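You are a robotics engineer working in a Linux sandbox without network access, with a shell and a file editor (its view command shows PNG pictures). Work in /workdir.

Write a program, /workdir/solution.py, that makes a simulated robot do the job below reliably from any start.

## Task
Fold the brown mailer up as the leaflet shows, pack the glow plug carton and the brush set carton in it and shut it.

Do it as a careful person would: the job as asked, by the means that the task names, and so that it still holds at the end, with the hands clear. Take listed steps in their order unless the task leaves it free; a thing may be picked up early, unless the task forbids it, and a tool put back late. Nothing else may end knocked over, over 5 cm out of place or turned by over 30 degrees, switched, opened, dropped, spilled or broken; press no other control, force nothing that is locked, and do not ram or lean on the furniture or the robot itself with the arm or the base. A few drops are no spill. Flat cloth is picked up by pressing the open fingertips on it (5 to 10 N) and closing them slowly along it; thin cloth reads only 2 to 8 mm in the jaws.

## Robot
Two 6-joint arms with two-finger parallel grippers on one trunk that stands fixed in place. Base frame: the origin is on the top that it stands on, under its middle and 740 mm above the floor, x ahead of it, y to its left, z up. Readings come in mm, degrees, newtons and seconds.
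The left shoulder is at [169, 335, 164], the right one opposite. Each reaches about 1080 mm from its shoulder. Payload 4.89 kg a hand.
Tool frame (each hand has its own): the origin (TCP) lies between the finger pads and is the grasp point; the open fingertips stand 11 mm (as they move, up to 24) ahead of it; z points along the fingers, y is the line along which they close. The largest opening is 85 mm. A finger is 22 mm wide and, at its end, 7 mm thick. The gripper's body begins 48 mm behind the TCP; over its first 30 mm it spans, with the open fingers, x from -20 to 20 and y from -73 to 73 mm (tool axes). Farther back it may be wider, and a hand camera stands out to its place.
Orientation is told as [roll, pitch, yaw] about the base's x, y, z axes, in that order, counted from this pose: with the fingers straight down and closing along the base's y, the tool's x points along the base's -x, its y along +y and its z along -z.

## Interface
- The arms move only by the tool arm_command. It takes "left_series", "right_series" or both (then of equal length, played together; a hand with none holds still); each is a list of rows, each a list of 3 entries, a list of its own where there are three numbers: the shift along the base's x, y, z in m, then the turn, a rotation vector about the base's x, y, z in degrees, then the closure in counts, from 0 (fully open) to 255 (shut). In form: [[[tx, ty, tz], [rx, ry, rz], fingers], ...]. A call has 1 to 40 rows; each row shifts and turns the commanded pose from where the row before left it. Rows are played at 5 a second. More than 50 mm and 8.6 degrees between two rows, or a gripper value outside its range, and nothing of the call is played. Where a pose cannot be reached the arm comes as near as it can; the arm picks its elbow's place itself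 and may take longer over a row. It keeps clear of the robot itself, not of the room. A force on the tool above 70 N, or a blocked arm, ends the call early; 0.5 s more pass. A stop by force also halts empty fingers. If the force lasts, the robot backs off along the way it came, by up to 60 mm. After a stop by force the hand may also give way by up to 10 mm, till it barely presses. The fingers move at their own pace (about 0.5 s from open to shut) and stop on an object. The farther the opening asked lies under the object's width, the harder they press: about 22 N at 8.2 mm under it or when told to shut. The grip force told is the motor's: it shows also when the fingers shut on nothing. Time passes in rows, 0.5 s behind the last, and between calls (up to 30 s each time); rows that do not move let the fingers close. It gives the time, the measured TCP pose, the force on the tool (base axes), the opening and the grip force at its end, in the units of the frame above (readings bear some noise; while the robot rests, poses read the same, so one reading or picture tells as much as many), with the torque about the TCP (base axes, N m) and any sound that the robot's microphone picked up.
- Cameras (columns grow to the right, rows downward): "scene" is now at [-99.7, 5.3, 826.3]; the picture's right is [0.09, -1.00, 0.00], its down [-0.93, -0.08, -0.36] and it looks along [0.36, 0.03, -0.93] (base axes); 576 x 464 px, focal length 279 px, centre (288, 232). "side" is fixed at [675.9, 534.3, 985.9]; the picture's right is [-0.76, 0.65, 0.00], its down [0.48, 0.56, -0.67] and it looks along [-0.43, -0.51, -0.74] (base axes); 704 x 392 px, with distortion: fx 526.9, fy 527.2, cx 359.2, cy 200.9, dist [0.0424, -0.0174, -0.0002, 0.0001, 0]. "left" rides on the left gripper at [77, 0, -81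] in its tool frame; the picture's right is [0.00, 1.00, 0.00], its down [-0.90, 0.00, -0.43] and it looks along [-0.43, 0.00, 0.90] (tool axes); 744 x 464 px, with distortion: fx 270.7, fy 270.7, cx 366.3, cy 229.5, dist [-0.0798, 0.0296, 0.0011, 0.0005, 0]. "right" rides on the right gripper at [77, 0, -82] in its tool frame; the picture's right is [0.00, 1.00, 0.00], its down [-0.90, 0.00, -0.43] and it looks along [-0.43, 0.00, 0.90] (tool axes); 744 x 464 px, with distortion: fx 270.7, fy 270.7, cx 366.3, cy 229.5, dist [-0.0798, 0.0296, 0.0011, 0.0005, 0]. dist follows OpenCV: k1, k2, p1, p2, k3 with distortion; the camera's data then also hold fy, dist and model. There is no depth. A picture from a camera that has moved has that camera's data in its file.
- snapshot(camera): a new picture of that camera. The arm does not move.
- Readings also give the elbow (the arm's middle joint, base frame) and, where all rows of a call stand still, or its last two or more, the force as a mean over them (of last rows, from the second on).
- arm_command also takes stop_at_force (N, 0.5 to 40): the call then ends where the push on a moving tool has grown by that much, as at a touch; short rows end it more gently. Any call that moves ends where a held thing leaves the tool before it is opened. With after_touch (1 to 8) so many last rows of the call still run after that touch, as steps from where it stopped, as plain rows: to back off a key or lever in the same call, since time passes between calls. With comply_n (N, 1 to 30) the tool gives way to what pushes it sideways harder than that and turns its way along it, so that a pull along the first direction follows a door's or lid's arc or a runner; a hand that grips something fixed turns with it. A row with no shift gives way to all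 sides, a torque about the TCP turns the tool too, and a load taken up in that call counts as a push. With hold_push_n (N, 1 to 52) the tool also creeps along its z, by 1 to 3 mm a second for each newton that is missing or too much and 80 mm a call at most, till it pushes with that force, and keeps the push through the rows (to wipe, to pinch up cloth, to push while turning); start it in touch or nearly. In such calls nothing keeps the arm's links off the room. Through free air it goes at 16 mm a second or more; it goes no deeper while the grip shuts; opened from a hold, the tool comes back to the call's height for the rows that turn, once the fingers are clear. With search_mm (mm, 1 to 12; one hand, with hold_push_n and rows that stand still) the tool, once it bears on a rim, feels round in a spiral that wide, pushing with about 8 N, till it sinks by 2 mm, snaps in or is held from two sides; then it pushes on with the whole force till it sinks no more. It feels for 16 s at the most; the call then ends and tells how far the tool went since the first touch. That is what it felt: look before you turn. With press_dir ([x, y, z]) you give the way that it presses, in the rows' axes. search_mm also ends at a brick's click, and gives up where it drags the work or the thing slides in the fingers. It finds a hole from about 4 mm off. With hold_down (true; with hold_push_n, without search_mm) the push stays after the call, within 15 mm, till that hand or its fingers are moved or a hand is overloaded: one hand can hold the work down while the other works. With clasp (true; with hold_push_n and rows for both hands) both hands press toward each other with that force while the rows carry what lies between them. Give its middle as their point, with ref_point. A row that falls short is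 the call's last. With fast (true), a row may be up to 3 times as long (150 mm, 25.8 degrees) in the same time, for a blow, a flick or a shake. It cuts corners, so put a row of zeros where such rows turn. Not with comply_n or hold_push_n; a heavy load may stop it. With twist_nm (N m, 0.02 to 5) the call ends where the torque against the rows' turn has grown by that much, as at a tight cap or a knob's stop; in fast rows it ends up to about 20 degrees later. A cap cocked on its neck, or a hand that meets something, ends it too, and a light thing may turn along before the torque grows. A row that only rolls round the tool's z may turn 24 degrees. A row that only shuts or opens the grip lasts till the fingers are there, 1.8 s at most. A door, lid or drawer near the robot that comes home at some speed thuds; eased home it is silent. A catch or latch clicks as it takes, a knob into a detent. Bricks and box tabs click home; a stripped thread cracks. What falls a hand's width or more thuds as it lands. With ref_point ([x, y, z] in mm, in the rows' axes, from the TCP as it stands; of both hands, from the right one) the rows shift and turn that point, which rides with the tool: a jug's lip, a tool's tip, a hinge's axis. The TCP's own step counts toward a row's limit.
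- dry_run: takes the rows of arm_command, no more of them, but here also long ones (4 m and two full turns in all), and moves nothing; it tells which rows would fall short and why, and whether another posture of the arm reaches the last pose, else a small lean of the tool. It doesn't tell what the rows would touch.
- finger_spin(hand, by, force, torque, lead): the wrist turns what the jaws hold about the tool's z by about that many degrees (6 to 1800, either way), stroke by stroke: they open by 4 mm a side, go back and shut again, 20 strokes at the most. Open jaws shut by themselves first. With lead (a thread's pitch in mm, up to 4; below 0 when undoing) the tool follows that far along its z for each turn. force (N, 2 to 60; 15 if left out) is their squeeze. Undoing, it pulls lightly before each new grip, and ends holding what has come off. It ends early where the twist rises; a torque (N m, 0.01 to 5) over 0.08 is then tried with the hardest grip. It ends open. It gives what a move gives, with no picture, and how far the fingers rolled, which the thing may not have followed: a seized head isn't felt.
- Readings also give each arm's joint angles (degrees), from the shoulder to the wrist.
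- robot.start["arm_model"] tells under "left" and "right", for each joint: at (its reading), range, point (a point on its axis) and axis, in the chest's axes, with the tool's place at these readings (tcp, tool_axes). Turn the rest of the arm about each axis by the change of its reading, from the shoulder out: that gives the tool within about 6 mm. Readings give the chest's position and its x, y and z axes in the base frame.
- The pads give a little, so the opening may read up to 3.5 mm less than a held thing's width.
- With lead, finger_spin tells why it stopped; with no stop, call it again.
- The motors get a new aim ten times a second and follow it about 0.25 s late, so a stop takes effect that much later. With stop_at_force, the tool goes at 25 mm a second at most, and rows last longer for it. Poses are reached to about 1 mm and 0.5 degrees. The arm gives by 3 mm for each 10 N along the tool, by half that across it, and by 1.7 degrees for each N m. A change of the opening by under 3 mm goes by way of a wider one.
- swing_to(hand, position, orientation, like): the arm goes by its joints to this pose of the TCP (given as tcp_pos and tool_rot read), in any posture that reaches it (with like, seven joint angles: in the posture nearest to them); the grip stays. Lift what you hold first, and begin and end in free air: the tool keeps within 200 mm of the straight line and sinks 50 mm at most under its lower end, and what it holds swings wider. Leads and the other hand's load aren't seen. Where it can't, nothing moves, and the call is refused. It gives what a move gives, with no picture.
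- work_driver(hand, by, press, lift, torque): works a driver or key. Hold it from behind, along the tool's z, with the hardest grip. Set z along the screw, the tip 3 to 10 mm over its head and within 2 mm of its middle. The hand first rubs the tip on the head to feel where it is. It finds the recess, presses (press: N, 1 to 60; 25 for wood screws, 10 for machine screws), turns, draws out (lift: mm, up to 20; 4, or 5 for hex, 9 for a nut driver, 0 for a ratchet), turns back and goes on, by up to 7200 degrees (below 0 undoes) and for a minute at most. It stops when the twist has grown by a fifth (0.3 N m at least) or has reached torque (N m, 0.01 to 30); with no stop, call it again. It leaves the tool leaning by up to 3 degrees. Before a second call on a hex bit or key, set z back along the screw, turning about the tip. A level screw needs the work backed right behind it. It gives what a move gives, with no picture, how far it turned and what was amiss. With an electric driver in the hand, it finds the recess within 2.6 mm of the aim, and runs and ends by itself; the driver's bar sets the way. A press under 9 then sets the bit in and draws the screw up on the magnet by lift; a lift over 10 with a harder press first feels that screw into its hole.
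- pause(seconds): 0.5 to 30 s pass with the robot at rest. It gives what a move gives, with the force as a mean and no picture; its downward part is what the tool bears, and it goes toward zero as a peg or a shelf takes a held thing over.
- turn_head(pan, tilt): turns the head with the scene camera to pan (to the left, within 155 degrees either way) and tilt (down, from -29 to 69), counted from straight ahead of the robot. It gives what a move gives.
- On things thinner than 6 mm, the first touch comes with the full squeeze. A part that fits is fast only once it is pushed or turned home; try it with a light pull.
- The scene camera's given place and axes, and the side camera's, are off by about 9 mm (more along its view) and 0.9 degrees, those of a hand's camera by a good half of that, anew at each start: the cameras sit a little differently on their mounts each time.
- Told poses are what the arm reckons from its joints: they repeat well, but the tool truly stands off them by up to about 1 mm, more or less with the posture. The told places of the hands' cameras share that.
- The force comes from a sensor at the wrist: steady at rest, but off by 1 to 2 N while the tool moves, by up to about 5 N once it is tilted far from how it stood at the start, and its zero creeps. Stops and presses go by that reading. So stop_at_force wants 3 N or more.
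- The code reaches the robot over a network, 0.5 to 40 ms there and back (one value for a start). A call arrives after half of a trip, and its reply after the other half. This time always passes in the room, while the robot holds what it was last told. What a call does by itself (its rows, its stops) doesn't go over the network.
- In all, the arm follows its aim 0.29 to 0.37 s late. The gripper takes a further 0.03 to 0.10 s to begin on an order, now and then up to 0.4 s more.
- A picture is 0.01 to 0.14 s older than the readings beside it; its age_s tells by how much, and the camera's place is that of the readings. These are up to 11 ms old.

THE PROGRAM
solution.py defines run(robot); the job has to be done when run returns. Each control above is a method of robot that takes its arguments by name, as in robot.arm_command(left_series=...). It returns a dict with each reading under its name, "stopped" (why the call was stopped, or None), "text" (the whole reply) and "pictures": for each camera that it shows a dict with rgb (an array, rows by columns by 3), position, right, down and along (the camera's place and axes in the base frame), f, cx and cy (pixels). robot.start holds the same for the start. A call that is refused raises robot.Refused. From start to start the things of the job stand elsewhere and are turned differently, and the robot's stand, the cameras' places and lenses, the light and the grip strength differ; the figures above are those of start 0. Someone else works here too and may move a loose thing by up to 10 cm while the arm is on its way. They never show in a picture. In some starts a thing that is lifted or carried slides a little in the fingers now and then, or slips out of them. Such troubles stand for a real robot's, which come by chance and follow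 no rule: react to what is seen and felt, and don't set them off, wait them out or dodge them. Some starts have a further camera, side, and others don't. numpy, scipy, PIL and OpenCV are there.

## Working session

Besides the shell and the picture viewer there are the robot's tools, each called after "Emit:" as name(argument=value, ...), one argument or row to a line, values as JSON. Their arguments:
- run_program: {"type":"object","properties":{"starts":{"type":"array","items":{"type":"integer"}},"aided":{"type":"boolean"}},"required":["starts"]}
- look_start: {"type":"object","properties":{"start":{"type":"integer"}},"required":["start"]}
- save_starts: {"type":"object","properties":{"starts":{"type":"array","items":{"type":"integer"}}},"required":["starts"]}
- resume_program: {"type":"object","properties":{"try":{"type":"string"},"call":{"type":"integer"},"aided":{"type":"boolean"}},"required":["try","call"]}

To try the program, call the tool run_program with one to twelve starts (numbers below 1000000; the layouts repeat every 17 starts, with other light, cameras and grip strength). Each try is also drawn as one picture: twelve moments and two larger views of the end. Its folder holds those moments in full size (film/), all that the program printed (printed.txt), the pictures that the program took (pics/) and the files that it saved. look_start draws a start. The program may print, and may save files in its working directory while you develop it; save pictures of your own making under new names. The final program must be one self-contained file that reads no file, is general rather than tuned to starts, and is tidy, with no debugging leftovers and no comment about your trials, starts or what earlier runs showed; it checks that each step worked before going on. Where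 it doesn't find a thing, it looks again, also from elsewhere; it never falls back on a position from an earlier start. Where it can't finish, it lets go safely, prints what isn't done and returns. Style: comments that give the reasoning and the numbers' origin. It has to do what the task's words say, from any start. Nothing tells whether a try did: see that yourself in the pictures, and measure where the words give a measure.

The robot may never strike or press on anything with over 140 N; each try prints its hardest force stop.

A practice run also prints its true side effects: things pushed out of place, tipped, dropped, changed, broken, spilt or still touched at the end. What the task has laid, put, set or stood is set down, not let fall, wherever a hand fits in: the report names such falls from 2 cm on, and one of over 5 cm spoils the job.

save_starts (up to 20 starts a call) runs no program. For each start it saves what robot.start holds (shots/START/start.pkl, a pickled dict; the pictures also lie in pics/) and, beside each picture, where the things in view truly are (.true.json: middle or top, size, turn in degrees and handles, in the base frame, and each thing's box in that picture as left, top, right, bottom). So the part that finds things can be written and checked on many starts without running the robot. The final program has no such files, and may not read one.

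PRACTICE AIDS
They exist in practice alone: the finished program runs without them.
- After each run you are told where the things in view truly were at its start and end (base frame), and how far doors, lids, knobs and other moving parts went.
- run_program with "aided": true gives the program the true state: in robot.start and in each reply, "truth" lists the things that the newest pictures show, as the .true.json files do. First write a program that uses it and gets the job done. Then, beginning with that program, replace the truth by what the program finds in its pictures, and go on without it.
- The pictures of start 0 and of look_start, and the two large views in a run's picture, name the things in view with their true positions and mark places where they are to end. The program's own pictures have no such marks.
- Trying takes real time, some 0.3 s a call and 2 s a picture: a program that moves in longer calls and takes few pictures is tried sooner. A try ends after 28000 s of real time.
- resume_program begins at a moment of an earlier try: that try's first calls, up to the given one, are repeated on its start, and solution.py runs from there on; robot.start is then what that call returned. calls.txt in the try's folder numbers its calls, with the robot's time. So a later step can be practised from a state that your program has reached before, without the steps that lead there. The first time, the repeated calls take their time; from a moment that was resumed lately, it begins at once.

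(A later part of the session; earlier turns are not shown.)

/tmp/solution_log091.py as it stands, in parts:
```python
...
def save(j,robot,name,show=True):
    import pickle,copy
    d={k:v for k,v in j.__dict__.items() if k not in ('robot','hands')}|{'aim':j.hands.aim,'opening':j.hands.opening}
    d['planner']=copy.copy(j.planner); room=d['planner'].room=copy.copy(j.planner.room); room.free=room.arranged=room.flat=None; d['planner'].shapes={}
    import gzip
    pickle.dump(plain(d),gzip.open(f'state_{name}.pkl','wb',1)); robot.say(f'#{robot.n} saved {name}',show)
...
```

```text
truly, at the end (base frame, mm): brown mailer middle [178.0, -149.0, 2.0], turned 107.0 degrees; glow plug carton middle [359.0, -509.0, 9.0], turned -40.0 degrees; brown mailer inside top [174.0, -151.0, 3.0], turned 107.0 degrees; brush set carton middle [380.0, 411.0, 10.0], turned 20.0 degrees; brown mailer left lid wing middle [184.0, -256.0, 115.0], turned to 1.4 degrees (shut 90.0, open 0.0); brown mailer tuck flap middle [173.0, -151.0, 194.0], turned to 7.6 degrees (shut 90.0, open 0.0); brown mailer left front ear middle [279.0, -232.0, 30.0], turned to -33.6 degrees (shut 90.0, open 0.0); leaflet middle [495.0, -60.0, 133.0], turned -76.0 degrees; brown mailer lid middle [154.0, -157.0, 115.0], turned to -4.4 degrees (shut 90.0, open 0.0); brown mailer left inner wall middle [234.0, -336.0, 2.0], turned to -0.1 degrees (shut 90.0, open 0.0); brown mailer left wall top middle [224.0, -302.0, 2.0], turned to -0.0 degrees (shut 90.0, open 0.0); brown mailer left outer wall middle [213.0, -268.0, 2.0], turned to 0.0 degrees (shut 90.0, open 0.0); pen pot middle [660.0, 250.0, 49.0], turned -90.0 degrees; brown mailer front wall middle [236.0, -132.0, 33.0], turned to 79.4 degrees (shut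 90.0, open 0.0); brown mailer left back ear middle [151.0, -268.0, 36.0], turned to -38.8 degrees (shut 90.0, open 0.0); brown mailer back wall middle [135.0, -162.0, 33.0], turned to 105.9 degrees (shut 90.0, open 0.0)
truly, parts that move: brown mailer left lid wing turns from 90 (shut) to 0 (open) degrees: 0 at the start, 0 to 1.7 on the way, 1.4 at the end; brown mailer tuck flap turns from 90 (shut) to 0 (open) degrees: -0 at the start, -12.1 to 74.4 on the way, 7.6 at the end; brown mailer lid turns from 90 (shut) to 0 (open) degrees: -0 at the start, -19.1 to 6.5 on the way, -4.4 at the end; brown mailer left back ear turns from 90 (shut) to 0 (open) degrees: 0 at the start, -73.5 to 0.2 on the way, -38.8 at the end; brown mailer right lid wing turns from 90 (shut) to 0 (open) degrees: 0 at the start, -2.1 to 0.1 on the way, -2.1 at the end; brown mailer back wall turns from 90 (shut) to 0 (open) degrees: -0 at the start, -0 to 161 on the way, 105.9 at the end; brown mailer left wall top turns from 90 (shut) to 0 (open) degrees: 0 at the start, -0.1 to 0 on the way, -0 at the end; brown mailer left inner wall turns from 90 (shut) to 0 (open) degrees: 0 at the start, -0.1 to 0 on the way, -0.1 at the end
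Trying again: no place was found where the arms can do the next step
Trying again: no place was found where the arms can do the next step
Trying again: no place was found where the arms can do the next step
Trying again: no place was found where the arms can do the next step
Trying again: no place was found where the arms can do the next step
Trying again: no place was found where the arms can do the next step
Trying again: no place was found where the arms can do the next step
Trying again: no place was found where the arms can do the next step
Trying again: no place was found where the arms can do the next step
Trying again: no place was found where the arms can do the next step
Stopped because too many attempts failed. Not done: folding the sides, opening the lid, packing the cartons, shutting the lid.

start 310: the program ran to its end; ended at 851 s after 414 calls; force stops 0; side effects: none; picture: runs/094_start310/film.png
truly, at the start (base frame, mm): brown mailer middle [242.0, 14.0, 2.0], turned 114.0 degrees; glow plug carton middle [21.0, -252.0, 9.0], turned -81.0 degrees; brown mailer inside top [238.0, 13.0, 3.0], turned 114.0 degrees; brush set carton middle [99.0, 272.0, 10.0], turned 163.0 degrees
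truly, at the end (base frame, mm): brown mailer middle [270.0, 108.0, 2.0], turned -68.0 degrees; brown mailer inside top [273.0, 109.0, 3.0], turned -68.0 degrees; brush set carton middle [269.0, 107.0, 31.0], turned 112.0 degrees; brown mailer left wall top middle [237.0, 189.0, 67.0], turned to 84.9 degrees (shut 90.0, open 0.0); brown mailer left back ear middle [264.0, 200.0, 32.0], turned to 89.5 degrees (shut 90.0, open 0.0); brown mailer left lid wing middle [241.0, 182.0, 40.0], turned to 89.1 degrees (shut 90.0, open 0.0); brown mailer back wall middle [319.0, 128.0, 34.0], turned to 91.2 degrees (shut 90.0, open 0.0); brown mailer left outer wall middle [235.0, 192.0, 34.0], turned to 89.6 degrees (shut 90.0, open 0.0); brown mailer left inner wall middle [238.0, 185.0, 35.0], turned to 94.4 degrees (shut 90.0, open 0.0); brown mailer lid middle [270.0, 108.0, 64.0], turned to 91.3 degrees (shut 90.0, open 0.0); brown mailer left front ear middle [208.0, 177.0, 33.0], turned to 89.5 degrees (shut 90.0, open 0.0); brown mailer right wall top middle [303.0, 26.0, 67.0], turned to 83.4 degrees (shut 90.0, open 0.0); brown mailer right back ear middle [330.0, 38.0, 32.0], turned to 89.5 degrees (shut 90.0, open 0.0); brown mailer tuck flap middle [222.0, 88.0, 33.0], turned to 88.3 degrees (shut 90.0, open 0.0); brown mailer right lid wing middle [301.0, 34.0, 40.0], turned to 89.1 degrees (shut 90.0, open 0.0); brown mailer front wall middle [219.0, 87.0, 34.0], turned to 89.1 degrees (shut 90.0, open 0.0)
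truly, parts that move: brown mailer right front ear turns from 90 (shut) to 0 (open) degrees: -0 at the start, -57.8 to 154.5 on the way, 89.5 at the end; brown mailer right inner wall turns from 90 (shut) to 0 (open) degrees: 0 at the start, 0 to 110.6 on the way, 95.9 at the end; brown mailer right wall top turns from 90 (shut) to 0 (open) degrees: 0 at the start, -0.8 to 99.4 on the way, 83.4 at the end; brown mailer front wall turns from 90 (shut) to 0 (open) degrees: 0 at the start, 0 to 154.9 on the way, 89.1 at the end; brown mailer right outer wall turns from 90 (shut) to 0 (open) degrees: -0 at the start, -3.6 to 90.4 on the way, 89.6 at the end; brown mailer left inner wall turns from 90 (shut) to 0 (open) degrees: 0 at the start, -0.1 to 109.4 on the way, 94.4 at the end; brown mailer left wall top turns from 90 (shut) to 0 (open) degrees: 0 at the start, 0 to 99.1 on the way, 84.9 at the end; brown mailer left outer wall turns from 90 (shut) to 0 (open) degrees: -0 at the start, -0 to 90.2 on the way, 89.6 at the end
The mailer is folded, packed and shut.

start 311: the program ran to its end; ended at 912 s after 460 calls; force stops 0; side effects: none; picture: runs/094_start311/film.png
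truly, at the start (base frame, mm): brown mailer middle [175.0, 55.0, 2.0], turned 54.0 degrees; glow plug carton middle [99.0, -287.0, 9.0], turned 131.0 degrees; brown mailer inside top [172.0, 57.0, 3.0], turned 54.0 degrees; brush set carton middle [205.0, 428.0, 10.0], turned 87.0 degrees; brown mailer right front ear middle [310.0, 94.0, 2.0], turned to -0.0 degrees (shut 90.0, open 0.0); brown mailer front wall middle [245.0, 4.0, 2.0], turned to 0.0 degrees (shut 90.0, open 0.0)
truly, at the end (base frame, mm): brown mailer middle [272.0, 105.0, 2.0], turned -70.0 degrees; brown mailer inside top [275.0, 106.0, 3.0], turned -70.0 degrees; brush set carton middle [273.0, 104.0, 31.0], turned -70.0 degrees; brown mailer left wall top middle [242.0, 187.0, 67.0], turned to 84.4 degrees (shut 90.0, open 0.0); brown mailer left back ear middle [270.0, 197.0, 32.0], turned to 89.5 degrees (shut 90.0, open 0.0); brown mailer left lid wing middle [246.0, 180.0, 40.0], turned to 89.1 degrees (shut 90.0, open 0.0); brown mailer left outer wall middle [241.0, 190.0, 34.0], turned to 89.6 degrees (shut 90.0, open 0.0); brown mailer left inner wall middle [243.0, 184.0, 35.0], turned to 95.0 degrees (shut 90.0, open 0.0); brown mailer back wall middle [322.0, 123.0, 34.0], turned to 91.2 degrees (shut 90.0, open 0.0); brown mailer lid middle [272.0, 105.0, 64.0], turned to 91.3 degrees (shut 90.0, open 0.0); brown mailer left front ear middle [213.0, 177.0, 33.0], turned to 89.5 degrees (shut 90.0, open 0.0); brown mailer right wall top middle [301.0, 22.0, 67.0], turned to 84.2 degrees (shut 90.0, open 0.0); brown mailer tuck flap middle [223.0, 87.0, 33.0], turned to 88.3 degrees (shut 90.0, open 0.0); brown mailer right back ear middle [329.0, 32.0, 32.0], turned to 89.5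 degrees (shut 90.0, open 0.0); brown mailer front wall middle [220.0, 86.0, 34.0], turned to 89.1 degrees (shut 90.0, open 0.0); brown mailer right lid wing middle [300.0, 30.0, 40.0], turned to 89.6 degrees (shut 90.0, open 0.0)
truly, parts that move: brown mailer right front ear turns from 90 (shut) to 0 (open) degrees: -0 at the start, -65.6 to 151.6 on the way, 89.5 at the end; brown mailer front wall turns from 90 (shut) to 0 (open) degrees: 0 at the start, 0 to 157.2 on the way, 89.1 at the end; brown mailer right inner wall turns from 90 (shut) to 0 (open) degrees: 0 at the start, 0 to 116.1 on the way, 95.2 at the end; brown mailer right wall top turns from 90 (shut) to 0 (open) degrees: 0 at the start, 0 to 84.9 on the way, 84.2 at the end; brown mailer right outer wall turns from 90 (shut) to 0 (open) degrees: -0 at the start, -0 to 90.4 on the way, 89.6 at the end; brown mailer right back ear turns from 90 (shut) to 0 (open) degrees: 0 at the start, -71.8 to 153.2 on the way, 89.5 at the end; brown mailer back wall turns from 90 (shut) to 0 (open) degrees: -0 at the start, -0.1 to 160.6 on the way, 91.2 at the end; brown mailer left front ear turns from 90 (shut) to 0 (open) degrees: -0 at the start, -65.6 to 152.6 on the way, 89.5 at the end
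The mailer is folded, packed and shut.

start 312: the program ran to its end; ended at 829 s after 411 calls; force stops 0; side effects: none; picture: runs/094_start312/film.png
truly, at the start (base frame, mm): brown mailer middle [236.0, 11.0, 2.0], turned 74.0 degrees; glow plug carton middle [267.0, -333.0, 9.0], turned -135.0 degrees; brown mailer inside top [232.0, 12.0, 3.0], turned 74.0 degrees; brush set carton middle [226.0, 299.0, 10.0], turned -132.0 degrees; brown mailer right front ear middle [348.0, 95.0, 2.0], turned to -0.0 degrees (shut 90.0, open 0.0); brown mailer right inner wall middle [289.0, 198.0, 2.0], turned to 0.0 degrees (shut 90.0, open 0.0); brown mailer right wall top middle [279.0, 164.0, 2.0], turned to 0.0 degrees (shut 90.0, open 0.0); brown mailer right outer wall middle [269.0, 130.0, 2.0], turned to -0.0 degrees (shut 90.0, open 0.0)
truly, at the end (base frame, mm): brown mailer middle [277.0, -109.0, 2.0], turned -108.0 degrees; glow plug carton middle [278.0, -109.0, 12.0], turned -108.0 degrees; brown mailer inside top [281.0, -111.0, 3.0], turned -108.0 degrees; brush set carton middle [279.0, -109.0, 31.0], turned 72.0 degrees; brown mailer right wall top middle [249.0, -193.0, 67.0], turned to 89.5 degrees (shut 90.0, open 0.0); brown mailer right lid wing middle [253.0, -186.0, 40.0], turned to 89.1 degrees (shut 90.0, open 0.0); brown mailer right outer wall middle [248.0, -196.0, 34.0], turned to 89.6 degrees (shut 90.0, open 0.0); brown mailer right inner wall middle [251.0, -189.0, 35.0], turned to 89.9 degrees (shut 90.0, open 0.0); brown mailer back wall middle [328.0, -126.0, 34.0], turned to 91.2 degrees (shut 90.0, open 0.0); brown mailer lid middle [277.0, -110.0, 64.0], turned to 91.3 degrees (shut 90.0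, open 0.0); brown mailer right front ear middle [220.0, -183.0, 33.0], turned to 89.5 degrees (shut 90.0, open 0.0); brown mailer left wall top middle [305.0, -26.0, 67.0], turned to 87.2 degrees (shut 90.0, open 0.0); brown mailer front wall middle [226.0, -92.0, 34.0], turned to 89.1 degrees (shut 90.0, open 0.0); brown mailer left back ear middle [333.0, -36.0, 32.0], turned to 89.5 degrees (shut 90.0, open 0.0); brown mailer left lid wing middle [304.0, -34.0, 40.0], turned to 89.1 degrees (shut 90.0, open 0.0); brown mailer left inner wall middle [304.0, -30.0, 35.0], turned to 92.1 degrees (shut 90.0, open 0.0)
truly, parts that move: brown mailer right front ear turns from 90 (shut) to 0 (open) degrees: -0 at the start, -63.8 to 151.6 on the way, 89.5 at the end; brown mailer right inner wall turns from 90 (shut) to 0 (open) degrees: 0 at the start, 0 to 110.1 on the way, 89.9 at the end; brown mailer right wall top turns from 90 (shut) to 0 (open) degrees: 0 at the start, -0.8 to 99.7 on the way, 89.5 at the end; brown mailer right outer wall turns from 90 (shut) to 0 (open) degrees: -0 at the start, -2.7 to 90.3 on the way, 89.6 at the end; brown mailer left front ear turns from 90 (shut) to 0 (open) degrees: -0 at the start, -63.8 to 154.6 on the way, 89.5 at the end; brown mailer left inner wall turns from 90 (shut) to 0 (open) degrees: 0 at the start, 0 to 109.8 on the way, 92.1 at the end; brown mailer left wall top turns from 90 (shut) to 0 (open) degrees: 0 at the start, 0 to 98.5 on the way, 87.2 at the end; brown mailer left outer wall turns from 90 (shut) to 0 (open) degrees: -0 at the start, -0 to 90.4 on the way, 89.6 at the end
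The mailer is folded, packed and shut.

start 313: the program ran to its end; ended at 1370 s after 587 calls; force stops 2, the hardest at 70 N; side effects: none; picture: runs/094_start313/film.png
truly, at the start (base frame, mm): brown mailer middle [62.0, 178.0, 2.0], turned -102.0 degrees; glow plug carton middle [291.0, 394.0, 9.0], turned -128.0 degrees; brown mailer inside top [66.0, 177.0, 3.0], turned -102.0 degrees; brush set carton middle [188.0, -170.0, 10.0], turned -38.0 degrees; leaflet middle [495.0, 74.0, 133.0], turned -109.0 degrees; brown mailer tuck flap middle [309.0, 125.0, 2.0], turned to -0.0 degrees (shut 90.0, open 0.0); brown mailer lid middle [230.0, 142.0, 2.0], turned to -0.0 degrees (shut 90.0, open 0.0); brown mailer right lid wing middle [208.0, 41.0, 2.0], turned to 0.0 degrees (shut 90.0, open 0.0); brown mailer left lid wing middle [252.0, 243.0, 2.0], turned to 0.0 degrees (shut 90.0, open 0.0); notebook middle [610.0, -270.0, 7.0], turned -102.0 degrees; brown mailer back wall middle [147.0, 160.0, 2.0], turned to -0.0 degrees (shut 90.0, open 0.0); brown mailer right back ear middle [122.0, 51.0, 2.0], turned to 0.0 degrees (shut 90.0, open 0.0); brown mailer left back ear middle [169.0, 269.0, 2.0], turned to 0.0 degrees (shut 90.0, open 0.0)
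truly, at the end (base frame, mm): brown mailer middle [218.0, 111.0, 2.0], turned 41.0 degrees; glow plug carton middle [218.0, 109.0, 12.0], turned -139.0 degrees; brown mailer inside top [216.0, 114.0, 3.0], turned 41.0 degrees; brush set carton middle [219.0, 110.0, 31.0], turned -139.0 degrees; brown mailer right wall top middle [284.0, 169.0, 67.0], turned to 88.9 degrees (shut 90.0, open 0.0); brown mailer right outer wall middle [287.0, 171.0, 34.0], turned to 89.6 degrees (shut 90.0, open 0.0); brown mailer right lid wing middle [277.0, 165.0, 40.0], turned to 89.1 degrees (shut 90.0, open 0.0); brown mailer right back ear middle [265.0, 191.0, 32.0], turned to 89.5 degrees (shut 90.0, open 0.0); brown mailer right inner wall middle [281.0, 167.0, 35.0], turned to 90.5 degrees (shut 90.0, open 0.0); brown mailer right front ear middle [304.0, 146.0, 33.0], turned to 89.5 degrees (shut 90.0, open 0.0); leaflet middle [526.0, 62.0, 133.0], turned -101.0 degrees; notebook middle [610.0, -270.0, 7.0], turned -102.0 degrees; brown mailer lid middle [218.0, 111.0, 64.0], turned to 91.3 degrees (shut 90.0, open 0.0); brown mailer back wall middle [183.0, 151.0, 34.0], turned to 91.2 degrees (shut 90.0, open 0.0); brown mailer tuck flap middle [252.0, 73.0, 33.0], turned to 88.3 degrees (shut 90.0, open 0.0); brown mailer front wall middle [254.0, 70.0, 34.0], turned to 89.1 degrees (shut 90.0, open 0.0)
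truly, parts that move: brown mailer tuck flap turns from 90 (shut) to 0 (open) degrees: -0 at the start, -12.5 to 112.9 on the way, 88.3 at the end; brown mailer lid turns from 90 (shut) to 0 (open) degrees: -0 at the start, -54.7 to 91.4 on the way, 91.3 at the end; brown mailer right lid wing turns from 90 (shut) to 0 (open) degrees: 0 at the start, 0 to 161.7 on the way, 89.1 at the end; brown mailer left lid wing turns from 90 (shut) to 0 (open) degrees: 0 at the start, 0 to 147.3 on the way, 88.5 at the end; brown mailer back wall turns from 90 (shut) to 0 (open) degrees: -0 at the start, -0 to 161.1 on the way, 91.2 at the end; brown mailer right back ear turns from 90 (shut) to 0 (open) degrees: 0 at the start, -73.5 to 152 on the way, 89.5 at the end; brown mailer left back ear turns from 90 (shut) to 0 (open) degrees: 0 at the start, -73.5 to 151.5 on the way, 89.5 at the end; brown mailer left outer wall turns from 90 (shut) to 0 (open) degrees: -0 at the start, -0 to 90.4 on the way, 89.6 at the end
Trying again: the edge of the front was not felt
Trying again: the right arm was stopped: stopped in row 3 (right hand): the force on the tool passed its limit at 70 N (the readings are from after the stop); the commanded pose is now the measured one
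The mailer is folded, packed and shut.

start 314: the program ran to its end; ended at 837 s after 409 calls; force stops 0; side effects: none; picture: runs/094_start314/film.png
truly, at the start (base frame, mm): brown mailer middle [214.0, -66.0, 2.0], turned 116.0 degrees; glow plug carton middle [247.0, -419.0, 9.0], turned 176.0 degrees; brown mailer inside top [210.0, -68.0, 3.0], turned 116.0 degrees; brush set carton middle [132.0, 274.0, 10.0], turned -132.0 degrees; brown mailer left front ear middle [339.0, -128.0, 2.0], turned to -0.0 degrees (shut 90.0, open 0.0); brown mailer front wall middle [291.0, -28.0, 2.0], turned to 0.0 degrees (shut 90.0, open 0.0)
truly, at the end (base frame, mm): brown mailer middle [276.0, 111.0, 2.0], turned -71.0 degrees; glow plug carton middle [272.0, 109.0, 12.0], turned -71.0 degrees; brown mailer inside top [279.0, 113.0, 3.0], turned -71.0 degrees; brush set carton middle [277.0, 109.0, 31.0], turned 109.0 degrees; brown mailer left wall top middle [246.0, 194.0, 67.0], turned to 87.9 degrees (shut 90.0, open 0.0); brown mailer left back ear middle [274.0, 204.0, 32.0], turned to 89.5 degrees (shut 90.0, open 0.0); brown mailer left lid wing middle [250.0, 187.0, 40.0], turned to 89.1 degrees (shut 90.0, open 0.0); brown mailer left outer wall middle [245.0, 197.0, 34.0], turned to 89.6 degrees (shut 90.0, open 0.0); brown mailer left inner wall middle [248.0, 190.0, 35.0], turned to 91.4 degrees (shut 90.0, open 0.0); brown mailer back wall middle [326.0, 129.0, 34.0], turned to 91.2 degrees (shut 90.0, open 0.0); brown mailer lid middle [276.0, 111.0, 64.0], turned to 91.3 degrees (shut 90.0, open 0.0); brown mailer left front ear middle [218.0, 184.0, 33.0], turned to 89.5 degrees (shut 90.0, open 0.0); brown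 mailer right wall top middle [305.0, 29.0, 67.0], turned to 87.9 degrees (shut 90.0, open 0.0); brown mailer tuck flap middle [227.0, 94.0, 33.0], turned to 88.3 degrees (shut 90.0, open 0.0); brown mailer front wall middle [224.0, 93.0, 34.0], turned to 89.1 degrees (shut 90.0, open 0.0); brown mailer right back ear middle [333.0, 39.0, 32.0], turned to 89.5 degrees (shut 90.0, open 0.0)
truly, parts that move: brown mailer left front ear turns from 90 (shut) to 0 (open) degrees: -0 at the start, -59 to 152 on the way, 89.5 at the end; brown mailer front wall turns from 90 (shut) to 0 (open) degrees: 0 at the start, 0 to 155.2 on the way, 89.1 at the end; brown mailer left inner wall turns from 90 (shut) to 0 (open) degrees: 0 at the start, 0 to 109.8 on the way, 91.4 at the end; brown mailer left wall top turns from 90 (shut) to 0 (open) degrees: 0 at the start, -1 to 99.1 on the way, 87.9 at the end; brown mailer left outer wall turns from 90 (shut) to 0 (open) degrees: -0 at the start, -0 to 90.3 on the way, 89.6 at the end; brown mailer left back ear turns from 90 (shut) to 0 (open) degrees: 0 at the start, -71.6 to 151.2 on the way, 89.5 at the end; brown mailer right front ear turns from 90 (shut) to 0 (open) degrees: -0 at the start, -59 to 154.7 on the way, 89.5 at the end; brown mailer right outer wall turns from 90 (shut) to 0 (open) degrees: -0 at the start, -0 to 90.4 on the way, 89.6 at the end
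Trying again: the right arm fell short
The mailer is folded, packed and shut.

start 315: the program ran to its end; ended at 919 s after 445 calls; force stops 0; side effects: none; picture: runs/094_start315/film.png
truly, at the start (base frame, mm): brown mailer middle [134.0, -173.0, 2.0], turned -60.0 degrees; glow plug carton middle [95.0, 190.0, 9.0], turned 65.0 degrees; brown mailer inside top [137.0, -171.0, 3.0], turned -60.0 degrees; brush set carton middle [271.0, -415.0, 10.0], turned 157.0 degrees; leaflet middle [521.0, -126.0, 133.0], turned -103.0 degrees; brown mailer tuck flap middle [353.0, -47.0, 2.0], turned to -0.0 degrees (shut 90.0, open 0.0); brown mailer right lid wing middle [334.0, -177.0, 2.0], turned to 0.0 degrees (shut 90.0, open 0.0); brown mailer lid middle [282.0, -87.0, 2.0], turned to -0.0 degrees (shut 90.0, open 0.0); brown mailer left lid wing middle [231.0, 2.0, 2.0], turned to 0.0 degrees (shut 90.0, open 0.0); brown mailer back wall middle [209.0, -130.0, 2.0], turned to -0.0 degrees (shut 90.0, open 0.0); brown mailer right back ear middle [263.0, -227.0, 2.0], turned to 0.0 degrees (shut 90.0, open 0.0); brown mailer left back ear middle [152.0, -34.0, 2.0], turned to 0.0 degrees (shut 90.0, open 0.0); brown mailer right outer wall middle [196.0, -280.0, 2.0], turned to -0.0 degrees (shut 90.0, open 0.0); brown mailer right wall top middle [214.0, -311.0, 2.0], turned to 0.0 degrees (shut 90.0, open 0.0)
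truly, at the end (base frame, mm): brown mailer middle [347.0, 179.0, 2.0], turned -109.0 degrees; glow plug carton middle [346.0, 178.0, 12.0], turned 70.0 degrees; brown mailer inside top [351.0, 178.0, 3.0], turned -109.0 degrees; brush set carton middle [347.0, 179.0, 31.0], turned -109.0 degrees; brown mailer left wall top middle [376.0, 262.0, 67.0], turned to 84.5 degrees (shut 90.0, open 0.0); brown mailer left lid wing middle [375.0, 254.0, 40.0], turned to 89.1 degrees (shut 90.0, open 0.0); brown mailer left outer wall middle [377.0, 265.0, 34.0], turned to 89.6 degrees (shut 90.0, open 0.0); brown mailer left inner wall middle [375.0, 258.0, 35.0], turned to 94.8 degrees (shut 90.0, open 0.0); brown mailer left back ear middle [404.0, 252.0, 32.0], turned to 89.5 degrees (shut 90.0, open 0.0); brown mailer lid middle [348.0, 179.0, 64.0], turned to 91.3 degrees (shut 90.0, open 0.0); brown mailer left front ear middle [347.0, 272.0, 33.0], turned to 89.5 degrees (shut 90.0, open 0.0); leaflet middle [521.0, -126.0, 133.0], turned -103.0 degrees; brown mailer back wall middle [398.0, 162.0, 34.0], turned to 91.2 degrees (shut 90.0, open 0.0); brown mailer front wall middle [296.0, 197.0, 34.0], turned to 89.1 degrees (shut 90.0, open 0.0); brown mailer tuck flap middle [299.0, 196.0, 33.0], turned to 88.3 degrees (shut 90.0, open 0.0); brown mailer right wall top middle [319.0, 96.0, 67.0], turned to 84.6 degrees (shut 90.0, open 0.0)
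truly, parts that move: brown mailer tuck flap turns from 90 (shut) to 0 (open) degrees: -0 at the start, -12.1 to 111.3 on the way, 88.3 at the end; brown mailer right lid wing turns from 90 (shut) to 0 (open) degrees: 0 at the start, 0 to 148.9 on the way, 89.1 at the end; brown mailer lid turns from 90 (shut) to 0 (open) degrees: -0 at the start, -57.2 to 91.4 on the way, 91.3 at the end; brown mailer left lid wing turns from 90 (shut) to 0 (open) degrees: 0 at the start, 0 to 145.3 on the way, 89.1 at the end; brown mailer back wall turns from 90 (shut) to 0 (open) degrees: -0 at the start, -0 to 161.3 on the way, 91.2 at the end; brown mailer right back ear turns from 90 (shut) to 0 (open) degrees: 0 at the start, -74.2 to 150.3 on the way, 89.5 at the end; brown mailer left back ear turns from 90 (shut) to 0 (open) degrees: 0 at the start, -74.2 to 151.2 on the way, 89.5 at the end; brown mailer right outer wall turns from 90 (shut) to 0 (open) degrees: -0 at the start, -0.8 to 90.4 on the way, 89.6 at the end
The mailer is folded, packed and shut.

start 316: the program ran to its end; ended at 837 s after 410 calls; force stops 1, the hardest at 70 N; side effects: none; picture: runs/094_start316/film.png
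truly, at the start (base frame, mm): brown mailer middle [142.0, -71.0, 2.0], turned -90.0 degrees; glow plug carton middle [173.0, 218.0, 9.0], turned 7.0 degrees; brown mailer inside top [146.0, -71.0, 3.0], turned -90.0 degrees; brush set carton middle [308.0, -332.0, 10.0], turned -130.0 degrees; leaflet middle [531.0, -168.0, 133.0], turned -108.0 degrees; notebook middle [660.0, -520.0, 7.0], turned -102.0 degrees; brown mailer tuck flap middle [395.0, -72.0, 2.0], turned to -0.0 degrees (shut 90.0, open 0.0); brown mailer right lid wing middle [313.0, -176.0, 2.0], turned to 0.0 degrees (shut 90.0, open 0.0); pen pot middle [710.0, 300.0, 49.0], turned -90.0 degrees; brown mailer left lid wing middle [314.0, 31.0, 2.0], turned to 0.0 degrees (shut 90.0, open 0.0); brown mailer lid middle [314.0, -72.0, 2.0], turned to -0.0 degrees (shut 90.0, open 0.0); brown mailer right back ear middle [227.0, -183.0, 2.0], turned to 0.0 degrees (shut 90.0, open 0.0)
truly, at the end (base frame, mm): brown mailer middle [200.0, 109.0, 2.0], turned -49.0 degrees; glow plug carton middle [199.0, 105.0, 12.0], turned 132.0 degrees; brown mailer inside top [203.0, 112.0, 3.0], turned -49.0 degrees; brush set carton middle [197.0, 110.0, 31.0], turned -48.0 degrees; leaflet middle [531.0, -168.0, 133.0], turned -108.0 degrees; brown mailer back wall middle [240.0, 144.0, 34.0], turned to 91.2 degrees (shut 90.0, open 0.0); brown mailer lid middle [200.0, 109.0, 64.0], turned to 91.3 degrees (shut 90.0, open 0.0); brown mailer left wall top middle [142.0, 175.0, 67.0], turned to 86.5 degrees (shut 90.0, open 0.0); brown mailer left back ear middle [164.0, 194.0, 32.0], turned to 89.5 degrees (shut 90.0, open 0.0); brown mailer right wall top middle [258.0, 43.0, 67.0], turned to 85.0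 degrees (shut 90.0, open 0.0); brown mailer right back ear middle [280.0, 63.0, 32.0], turned to 89.5 degrees (shut 90.0, open 0.0); pen pot middle [710.0, 300.0, 49.0], turned -90.0 degrees; brown mailer left lid wing middle [148.0, 170.0, 40.0], turned to 89.1 degrees (shut 90.0, open 0.0); brown mailer left inner wall middle [144.0, 172.0, 35.0], turned to 92.9 degrees (shut 90.0, open 0.0); brown mailer left outer wall middle [140.0, 177.0, 34.0], turned to 89.6 degrees (shut 90.0, open 0.0); brown mailer right lid wing middle [254.0, 50.0, 40.0], turned to 89.3 degrees (shut 90.0, open 0.0)
truly, parts that move: brown mailer tuck flap turns from 90 (shut) to 0 (open) degrees: -0 at the start, -14.2 to 109.7 on the way, 88.3 at the end; brown mailer right lid wing turns from 90 (shut) to 0 (open) degrees: 0 at the start, 0 to 152.4 on the way, 89.3 at the end; brown mailer left lid wing turns from 90 (shut) to 0 (open) degrees: 0 at the start, 0 to 145.9 on the way, 89.1 at the end; brown mailer lid turns from 90 (shut) to 0 (open) degrees: -0 at the start, -59.2 to 91.4 on the way, 91.3 at the end; brown mailer right back ear turns from 90 (shut) to 0 (open) degrees: 0 at the start, -74.7 to 153.2 on the way, 89.5 at the end; brown mailer right inner wall turns from 90 (shut) to 0 (open) degrees: 0 at the start, 0 to 109.5 on the way, 94.3 at the end; brown mailer right wall top turns from 90 (shut) to 0 (open) degrees: 0 at the start, -0.8 to 98.6 on the way, 85 at the end; brown mailer right outer wall turns from 90 (shut) to 0 (open) degrees: -0 at the start, -5.5 to 90.2 on the way, 89.6 at the end
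The mailer is folded, packed and shut.

start 320: the program ran to its end; ended at 882 s after 405 calls; force stops 0; side effects: none; picture: runs/094_start320/film.png
truly, at the start (base frame, mm): brown mailer middle [119.0, -154.0, 2.0], turned -103.0 degrees; glow plug carton middle [140.0, 260.0, 9.0], turned -116.0 degrees; brown mailer inside top [123.0, -155.0, 3.0], turned -103.0 degrees; brush set carton middle [289.0, -406.0, 10.0], turned -130.0 degrees; leaflet middle [519.0, -133.0, 133.0], turned -99.0 degrees; brown mailer left lid wing middle [309.0, -90.0, 2.0], turned to 0.0 degrees (shut 90.0, open 0.0); brown mailer right lid wing middle [264.0, -292.0, 2.0], turned to 0.0 degrees (shut 90.0, open 0.0); brown mailer tuck flap middle [365.0, -209.0, 2.0], turned to -0.0 degrees (shut 90.0, open 0.0); brown mailer lid middle [286.0, -191.0, 2.0], turned to -0.0 degrees (shut 90.0, open 0.0); notebook middle [660.0, -520.0, 7.0], turned -102.0 degrees; brown mailer left back ear middle [226.0, -64.0, 2.0], turned to 0.0 degrees (shut 90.0, open 0.0); brown mailer right back ear middle [178.0, -281.0, 2.0], turned to 0.0 degrees (shut 90.0, open 0.0); brown mailer back wall middle [203.0, -173.0, 2.0], turned to -0.0 degrees (shut 90.0, open 0.0); brown mailer left wall top middle [153.0, 2.0, 2.0], turned to 0.0 degrees (shut 90.0, open 0.0); brown mailer left inner wall middle [161.0, 36.0, 2.0], turned to 0.0 degrees (shut 90.0, open 0.0); brown mailer left outer wall middle [146.0, -33.0, 2.0], turned to -0.0 degrees (shut 90.0, open 0.0)
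truly, at the end (base frame, mm): brown mailer middle [162.0, 108.0, 2.0], turned -49.0 degrees; glow plug carton middle [162.0, 105.0, 12.0], turned -49.0 degrees; brush set carton middle [162.0, 109.0, 31.0], turned -49.0 degrees; leaflet middle [519.0, -133.0, 133.0], turned -99.0 degrees; brown mailer back wall middle [202.0, 143.0, 34.0], turned to 91.2 degrees (shut 90.0, open 0.0); pen pot middle [710.0, 300.0, 49.0], turned -90.0 degrees; brown mailer lid middle [162.0, 108.0, 64.0], turned to 91.3 degrees (shut 90.0, open 0.0); brown mailer right wall top middle [220.0, 42.0, 67.0], turned to 86.5 degrees (shut 90.0, open 0.0); brown mailer left wall top middle [104.0, 174.0, 67.0], turned to 85.8 degrees (shut 90.0, open 0.0); brown mailer right back ear middle [242.0, 62.0, 32.0], turned to 89.5 degrees (shut 90.0, open 0.0); brown mailer left back ear middle [126.0, 193.0, 32.0], turned to 89.5 degrees (shut 90.0, open 0.0); brown mailer right lid wing middle [216.0, 49.0, 40.0], turned to 89.2 degrees (shut 90.0, open 0.0); brown mailer left lid wing middle [110.0, 169.0, 40.0], turned to 89.1 degrees (shut 90.0, open 0.0)
truly, parts that move: brown mailer left lid wing turns from 90 (shut) to 0 (open) degrees: 0 at the start, 0 to 144.2 on the way, 89.1 at the end; brown mailer right lid wing turns from 90 (shut) to 0 (open) degrees: 0 at the start, 0 to 152.3 on the way, 89.2 at the end; brown mailer tuck flap turns from 90 (shut) to 0 (open) degrees: -0 at the start, -12.5 to 109.6 on the way, 88.3 at the end; brown mailer lid turns from 90 (shut) to 0 (open) degrees: -0 at the start, -59.2 to 91.4 on the way, 91.3 at the end; brown mailer left back ear turns from 90 (shut) to 0 (open) degrees: 0 at the start, -73 to 152 on the way, 89.5 at the end;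 brown mailer right back ear turns from 90 (shut) to 0 (open) degrees: 0 at the start, -73 to 154.9 on the way, 89.5 at the end; brown mailer back wall turns from 90 (shut) to 0 (open) degrees: -0 at the start, -0 to 160.9 on the way, 91.2 at the end; brown mailer left wall top turns from 90 (shut) to 0 (open) degrees: 0 at the start, 0 to 98.9 on the way, 85.8 at the end
The mailer is folded, packed and shut.
```

View /workdir/runs/094_start307/film.png

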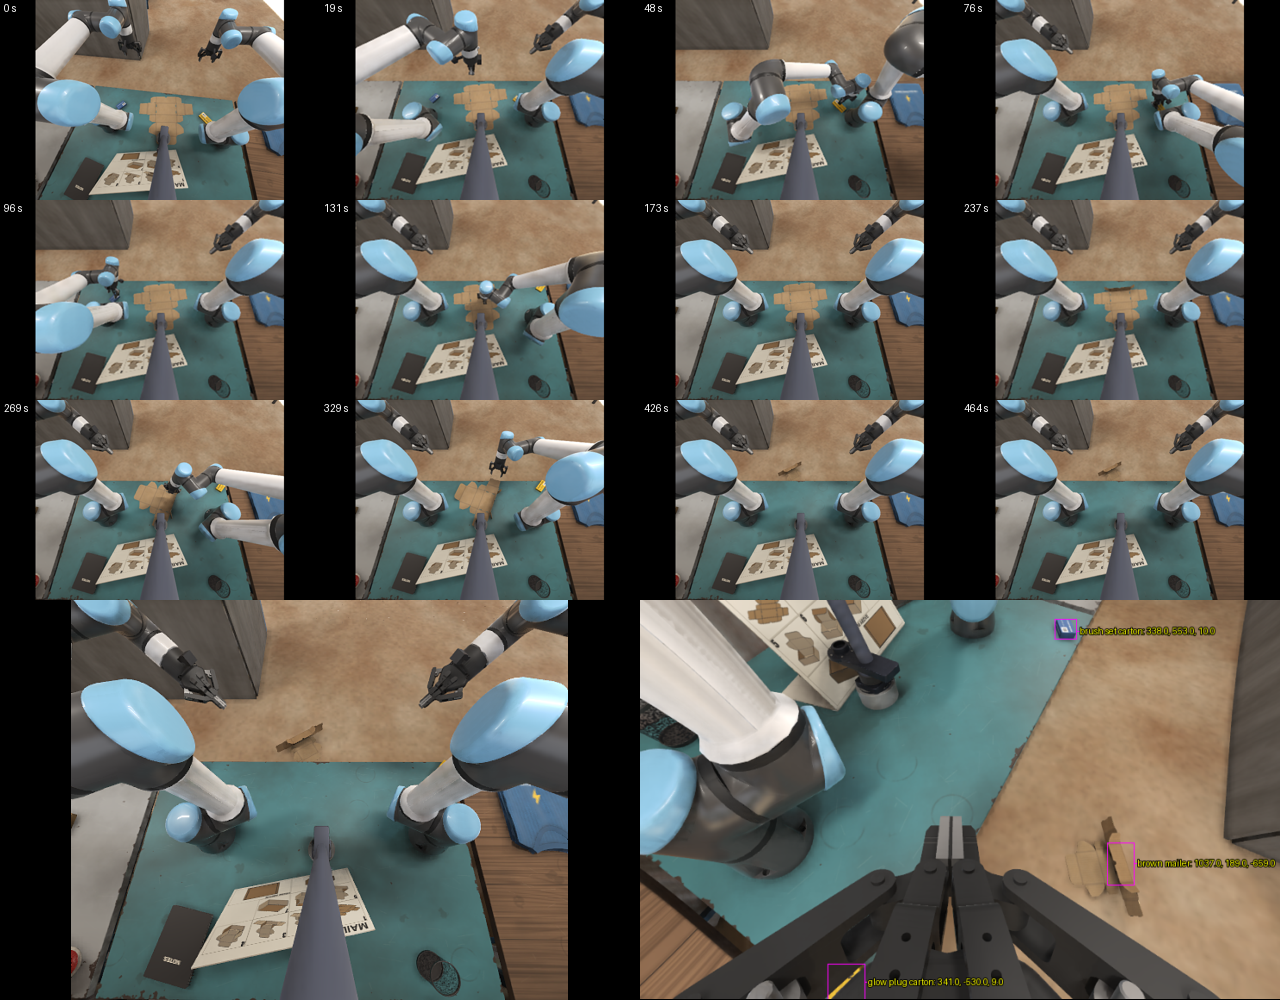

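View /workdir/runs/094_start309/film.png

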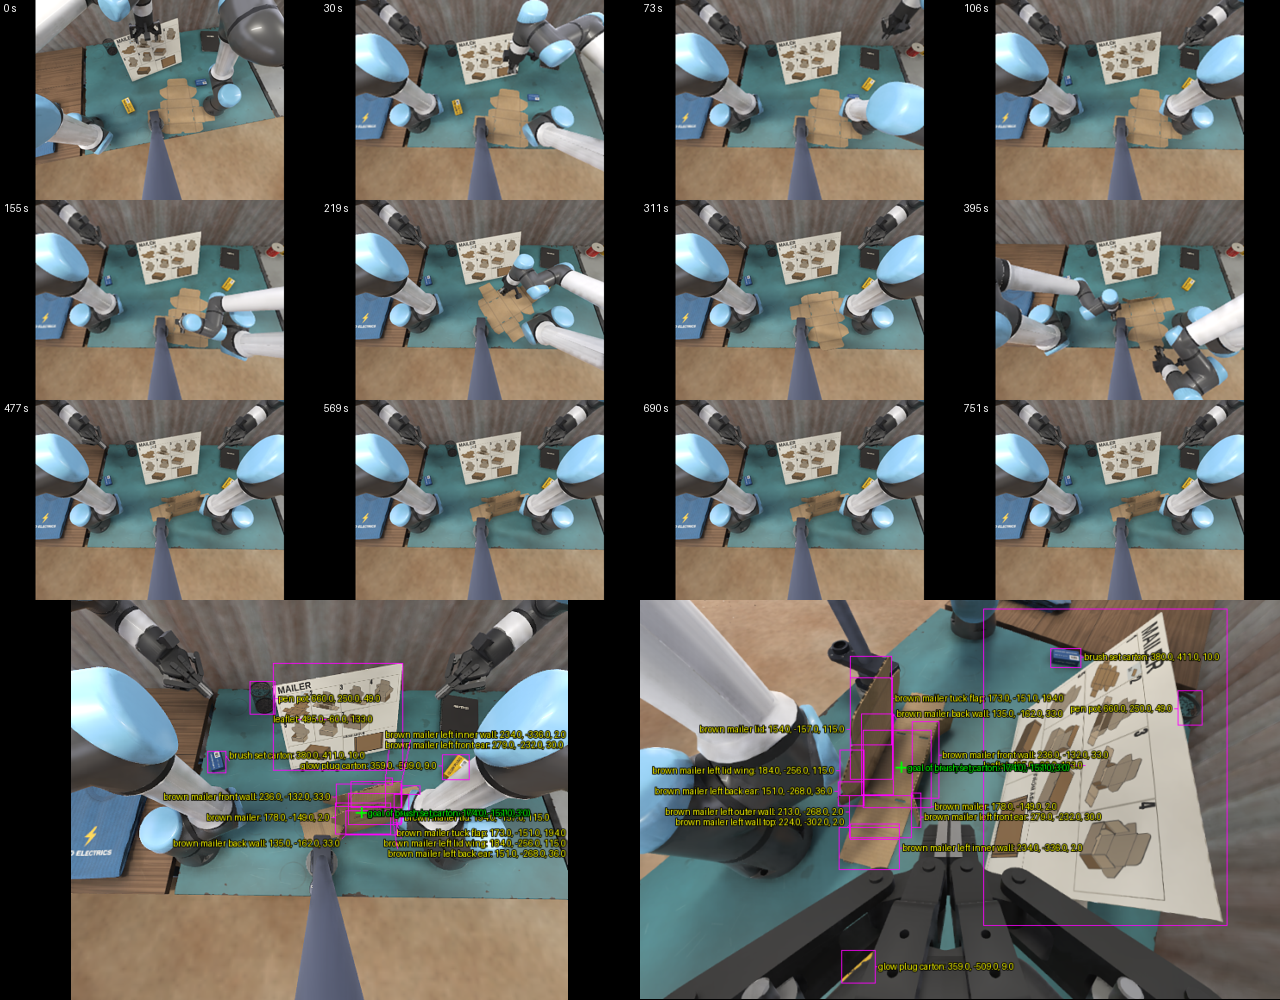

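```bash
cd /workdir; tail -62 runs/094_start307/calls.txt | awk '{printf "%s:%s:%s ", $1,$2,substr($4,1,4)}'; echo; ls runs/094_start307/pics | grep png | tail -32 | tr '\n' ' '; echo; ls runs/094_start309/pics | grep png | tail -50 | tr '\n' ' '; ls runs/094_start307/film; cat runs/094_start307/pics/$(ls runs/094_start307/pics | grep json | tail -1) | head -c 700
```

```text
190:380.9:arm_ 191:380.9:dry_ 192:384.4:arm_ 193:385.4:arm_ 194:386.6:arm_ 195:386.7:dry_ 196:394.2:arm_ 197:394.2:snap 198:394.3:snap 199:394.5:snap 200:404.2:dry_ 201:404.3:dry_ 202:404.3:dry_ 203:404.4:dry_ 204:404.4:dry_ 205:404.6:dry_ 206:404.6:dry_ 207:404.7:dry_ 208:404.8:dry_ 209:404.8:dry_ 210:404.9:dry_ 211:405.0:dry_ 212:405.1:dry_ 213:405.4:dry_ 214:405.5:dry_ 215:405.5:dry_ 216:413.1:arm_ 217:413.2:snap 218:413.2:snap 219:415.4:dry_ 220:415.4:dry_ 221:417.1:arm_ 222:417.1:dry_ 223:417.2:dry_ 224:417.2:dry_ 225:417.3:dry_ 226:417.4:dry_ 227:417.4:dry_ 228:417.6:dry_ 229:417.6:dry_ 230:417.7:dry_ 231:417.7:dry_ 232:417.8:dry_ 233:417.9:dry_ 234:417.9:dry_ 235:418.3:dry_ 236:418.4:dry_ 237:418.4:dry_ 238:425.8:arm_ 239:425.8:snap 240:426.0:snap 241:426.1:snap 242:443.4:dry_ 243:448.4:arm_ 244:448.5:snap 245:448.6:dry_ 246:453.7:arm_ 247:453.8:dry_ 248:458.8:arm_ 249:458.8:snap 250:459.0:dry_ 251:464.0:arm_ 
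091_scene.png 092_left.png 118_scene.png 119_left.png 120_right.png 123_scene.png 124_right.png 147_scene.png 148_left.png 149_right.png 153_scene.png 154_right.png 162_scene.png 163_left.png 164_right.png 167_scene.png 168_left.png 192_scene.png 193_left.png 194_right.png 197_scene.png 198_left.png 228_scene.png 229_left.png 230_right.png 248_scene.png 249_right.png 270_scene.png 271_left.png 272_right.png 276_left.png 281_right.png 
130_scene.png 131_left.png 156_scene.png 157_left.png 158_right.png 162_scene.png 163_left.png 171_scene.png 172_left.png 173_right.png 176_scene.png 177_right.png 199_scene.png 200_left.png 201_right.png 204_scene.png 205_right.png 235_scene.png 236_left.png 237_right.png 238_scene.png 239_left.png 240_right.png 241_scene.png 242_left.png 243_right.png 244_scene.png 245_left.png 246_right.png 247_scene.png 248_left.png 249_right.png 250_scene.png 251_left.png 252_right.png 253_scene.png 254_left.png 255_right.png 256_scene.png 257_left.png 258_right.png 259_scene.png 260_left.png 261_right.png 262_scene.png 263_left.png 264_right.png 265_scene.png 266_left.png 267_right.png 00_0s.png
01_19s.png
02_48s.png
03_76s.png
04_96s.png
05_131s.png
06_173s.png
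07_237s.png
08_269s.png
09_329s.png
10_426s.png
11_464s.png
{"position": [269.3, -126.2, 392.7], "right": [-1.0, 0.0041, 0.0004], "down": [0.0039, 0.9023, 0.431], "along": [0.0014, 0.431, -0.9023], "f": 270.7, "cx": 366.3, "cy": 229.5, "fy": 270.7, "dist": [-0.0798, 0.0296, 0.0011, 0.0005, 0], "model": "radial", "age_s": 0.104}
```

```bash
cd /workdir/runs/094_start307; grep -n snapshot calls.txt | awk '{printf "%s:%s ", $1,$2}' | tail -c 700; echo; sed -n 140,200p calls.txt | awk '{printf "%s:%s:%s ", $1,$2,substr($4,1,4)}'; python3 - <<'E'
from PIL import Image,ImageDraw
names='147_scene 162_scene 167_scene 192_scene 197_scene 228_scene 248_scene 249_right 194_right'.split()
M=Image.new('RGB',(1500,1050))
for i,n in enumerate(names):
    im=Image.open(f'pics/{n}.png')
    im=im.crop((163,95,413,270)).resize((500,350),Image.LANCZOS) if 'scene' in n else im.resize((500,312))
    ImageDraw.Draw(im).text((5,5),n,fill='yellow'); M.paste(im,(i%3*500,i//3*350))
M.save('/tmp/m307.png')
E
```

```text
2:2:1.1 7:7:9.6 8:8:9.7 9:9:9.8 12:12:19.4 17:17:29.7 20:20:34.9 26:26:48.0 39:39:71.0 51:51:87.4 52:52:87.5 53:53:87.6 57:57:96.2 69:69:112.2 70:70:112.3 71:71:112.4 74:74:123.5 75:75:123.6 97:97:173.0 98:98:173.1 99:99:173.2 102:102:180.3 103:103:180.4 123:123:225.1 124:124:225.2 125:125:225.3 128:128:240.6 129:129:240.8 136:136:257.9 137:137:258.0 138:138:258.1 141:141:268.7 142:142:268.8 164:164:316.9 165:165:317.1 166:166:317.2 169:169:328.6 170:170:328.7 197:197:394.2 198:198:394.3 199:199:394.5 217:217:413.2 218:218:413.2 239:239:425.8 240:240:426.0 241:241:426.1 244:244:448.5 249:249:458.8 
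140:268.7:arm_ 141:268.7:snap 142:268.8:snap 143:272.6:arm_ 144:274.3:arm_ 145:275.9:arm_ 146:277.8:arm_ 147:279.6:arm_ 148:281.1:arm_ 149:281.1:dry_ 150:287.2:arm_ 151:288.8:arm_ 152:289.9:arm_ 153:291.5:arm_ 154:293.2:arm_ 155:294.6:arm_ 156:297.9:arm_ 157:300.4:paus 158:302.1:arm_ 159:302.1:dry_ 160:308.2:arm_ 161:309.4:arm_ 162:309.5:dry_ 163:316.9:arm_ 164:316.9:snap 165:317.1:snap 166:317.2:snap 167:321.1:dry_ 168:328.6:arm_ 169:328.6:snap 170:328.7:snap 171:332.7:arm_ 172:334.3:arm_ 173:335.8:arm_ 174:337.6:arm_ 175:339.3:arm_ 176:340.8:arm_ 177:340.8:dry_ 178:344.6:arm_ 179:347.1:arm_ 180:351.2:arm_ 181:354.7:paus 182:356.6:arm_ 183:358.4:arm_ 184:358.4:dry_ 185:360.3:arm_ 186:361.6:arm_ 187:368.8:arm_ 188:370.5:arm_ 189:377.0:paus 190:380.9:arm_ 191:380.9:dry_ 192:384.4:arm_ 193:385.4:arm_ 194:386.6:arm_ 195:386.7:dry_ 196:394.2:arm_ 197:394.2:snap 198:394.3:snap 199:394.5:snap 200:404.2:dry_ 
```

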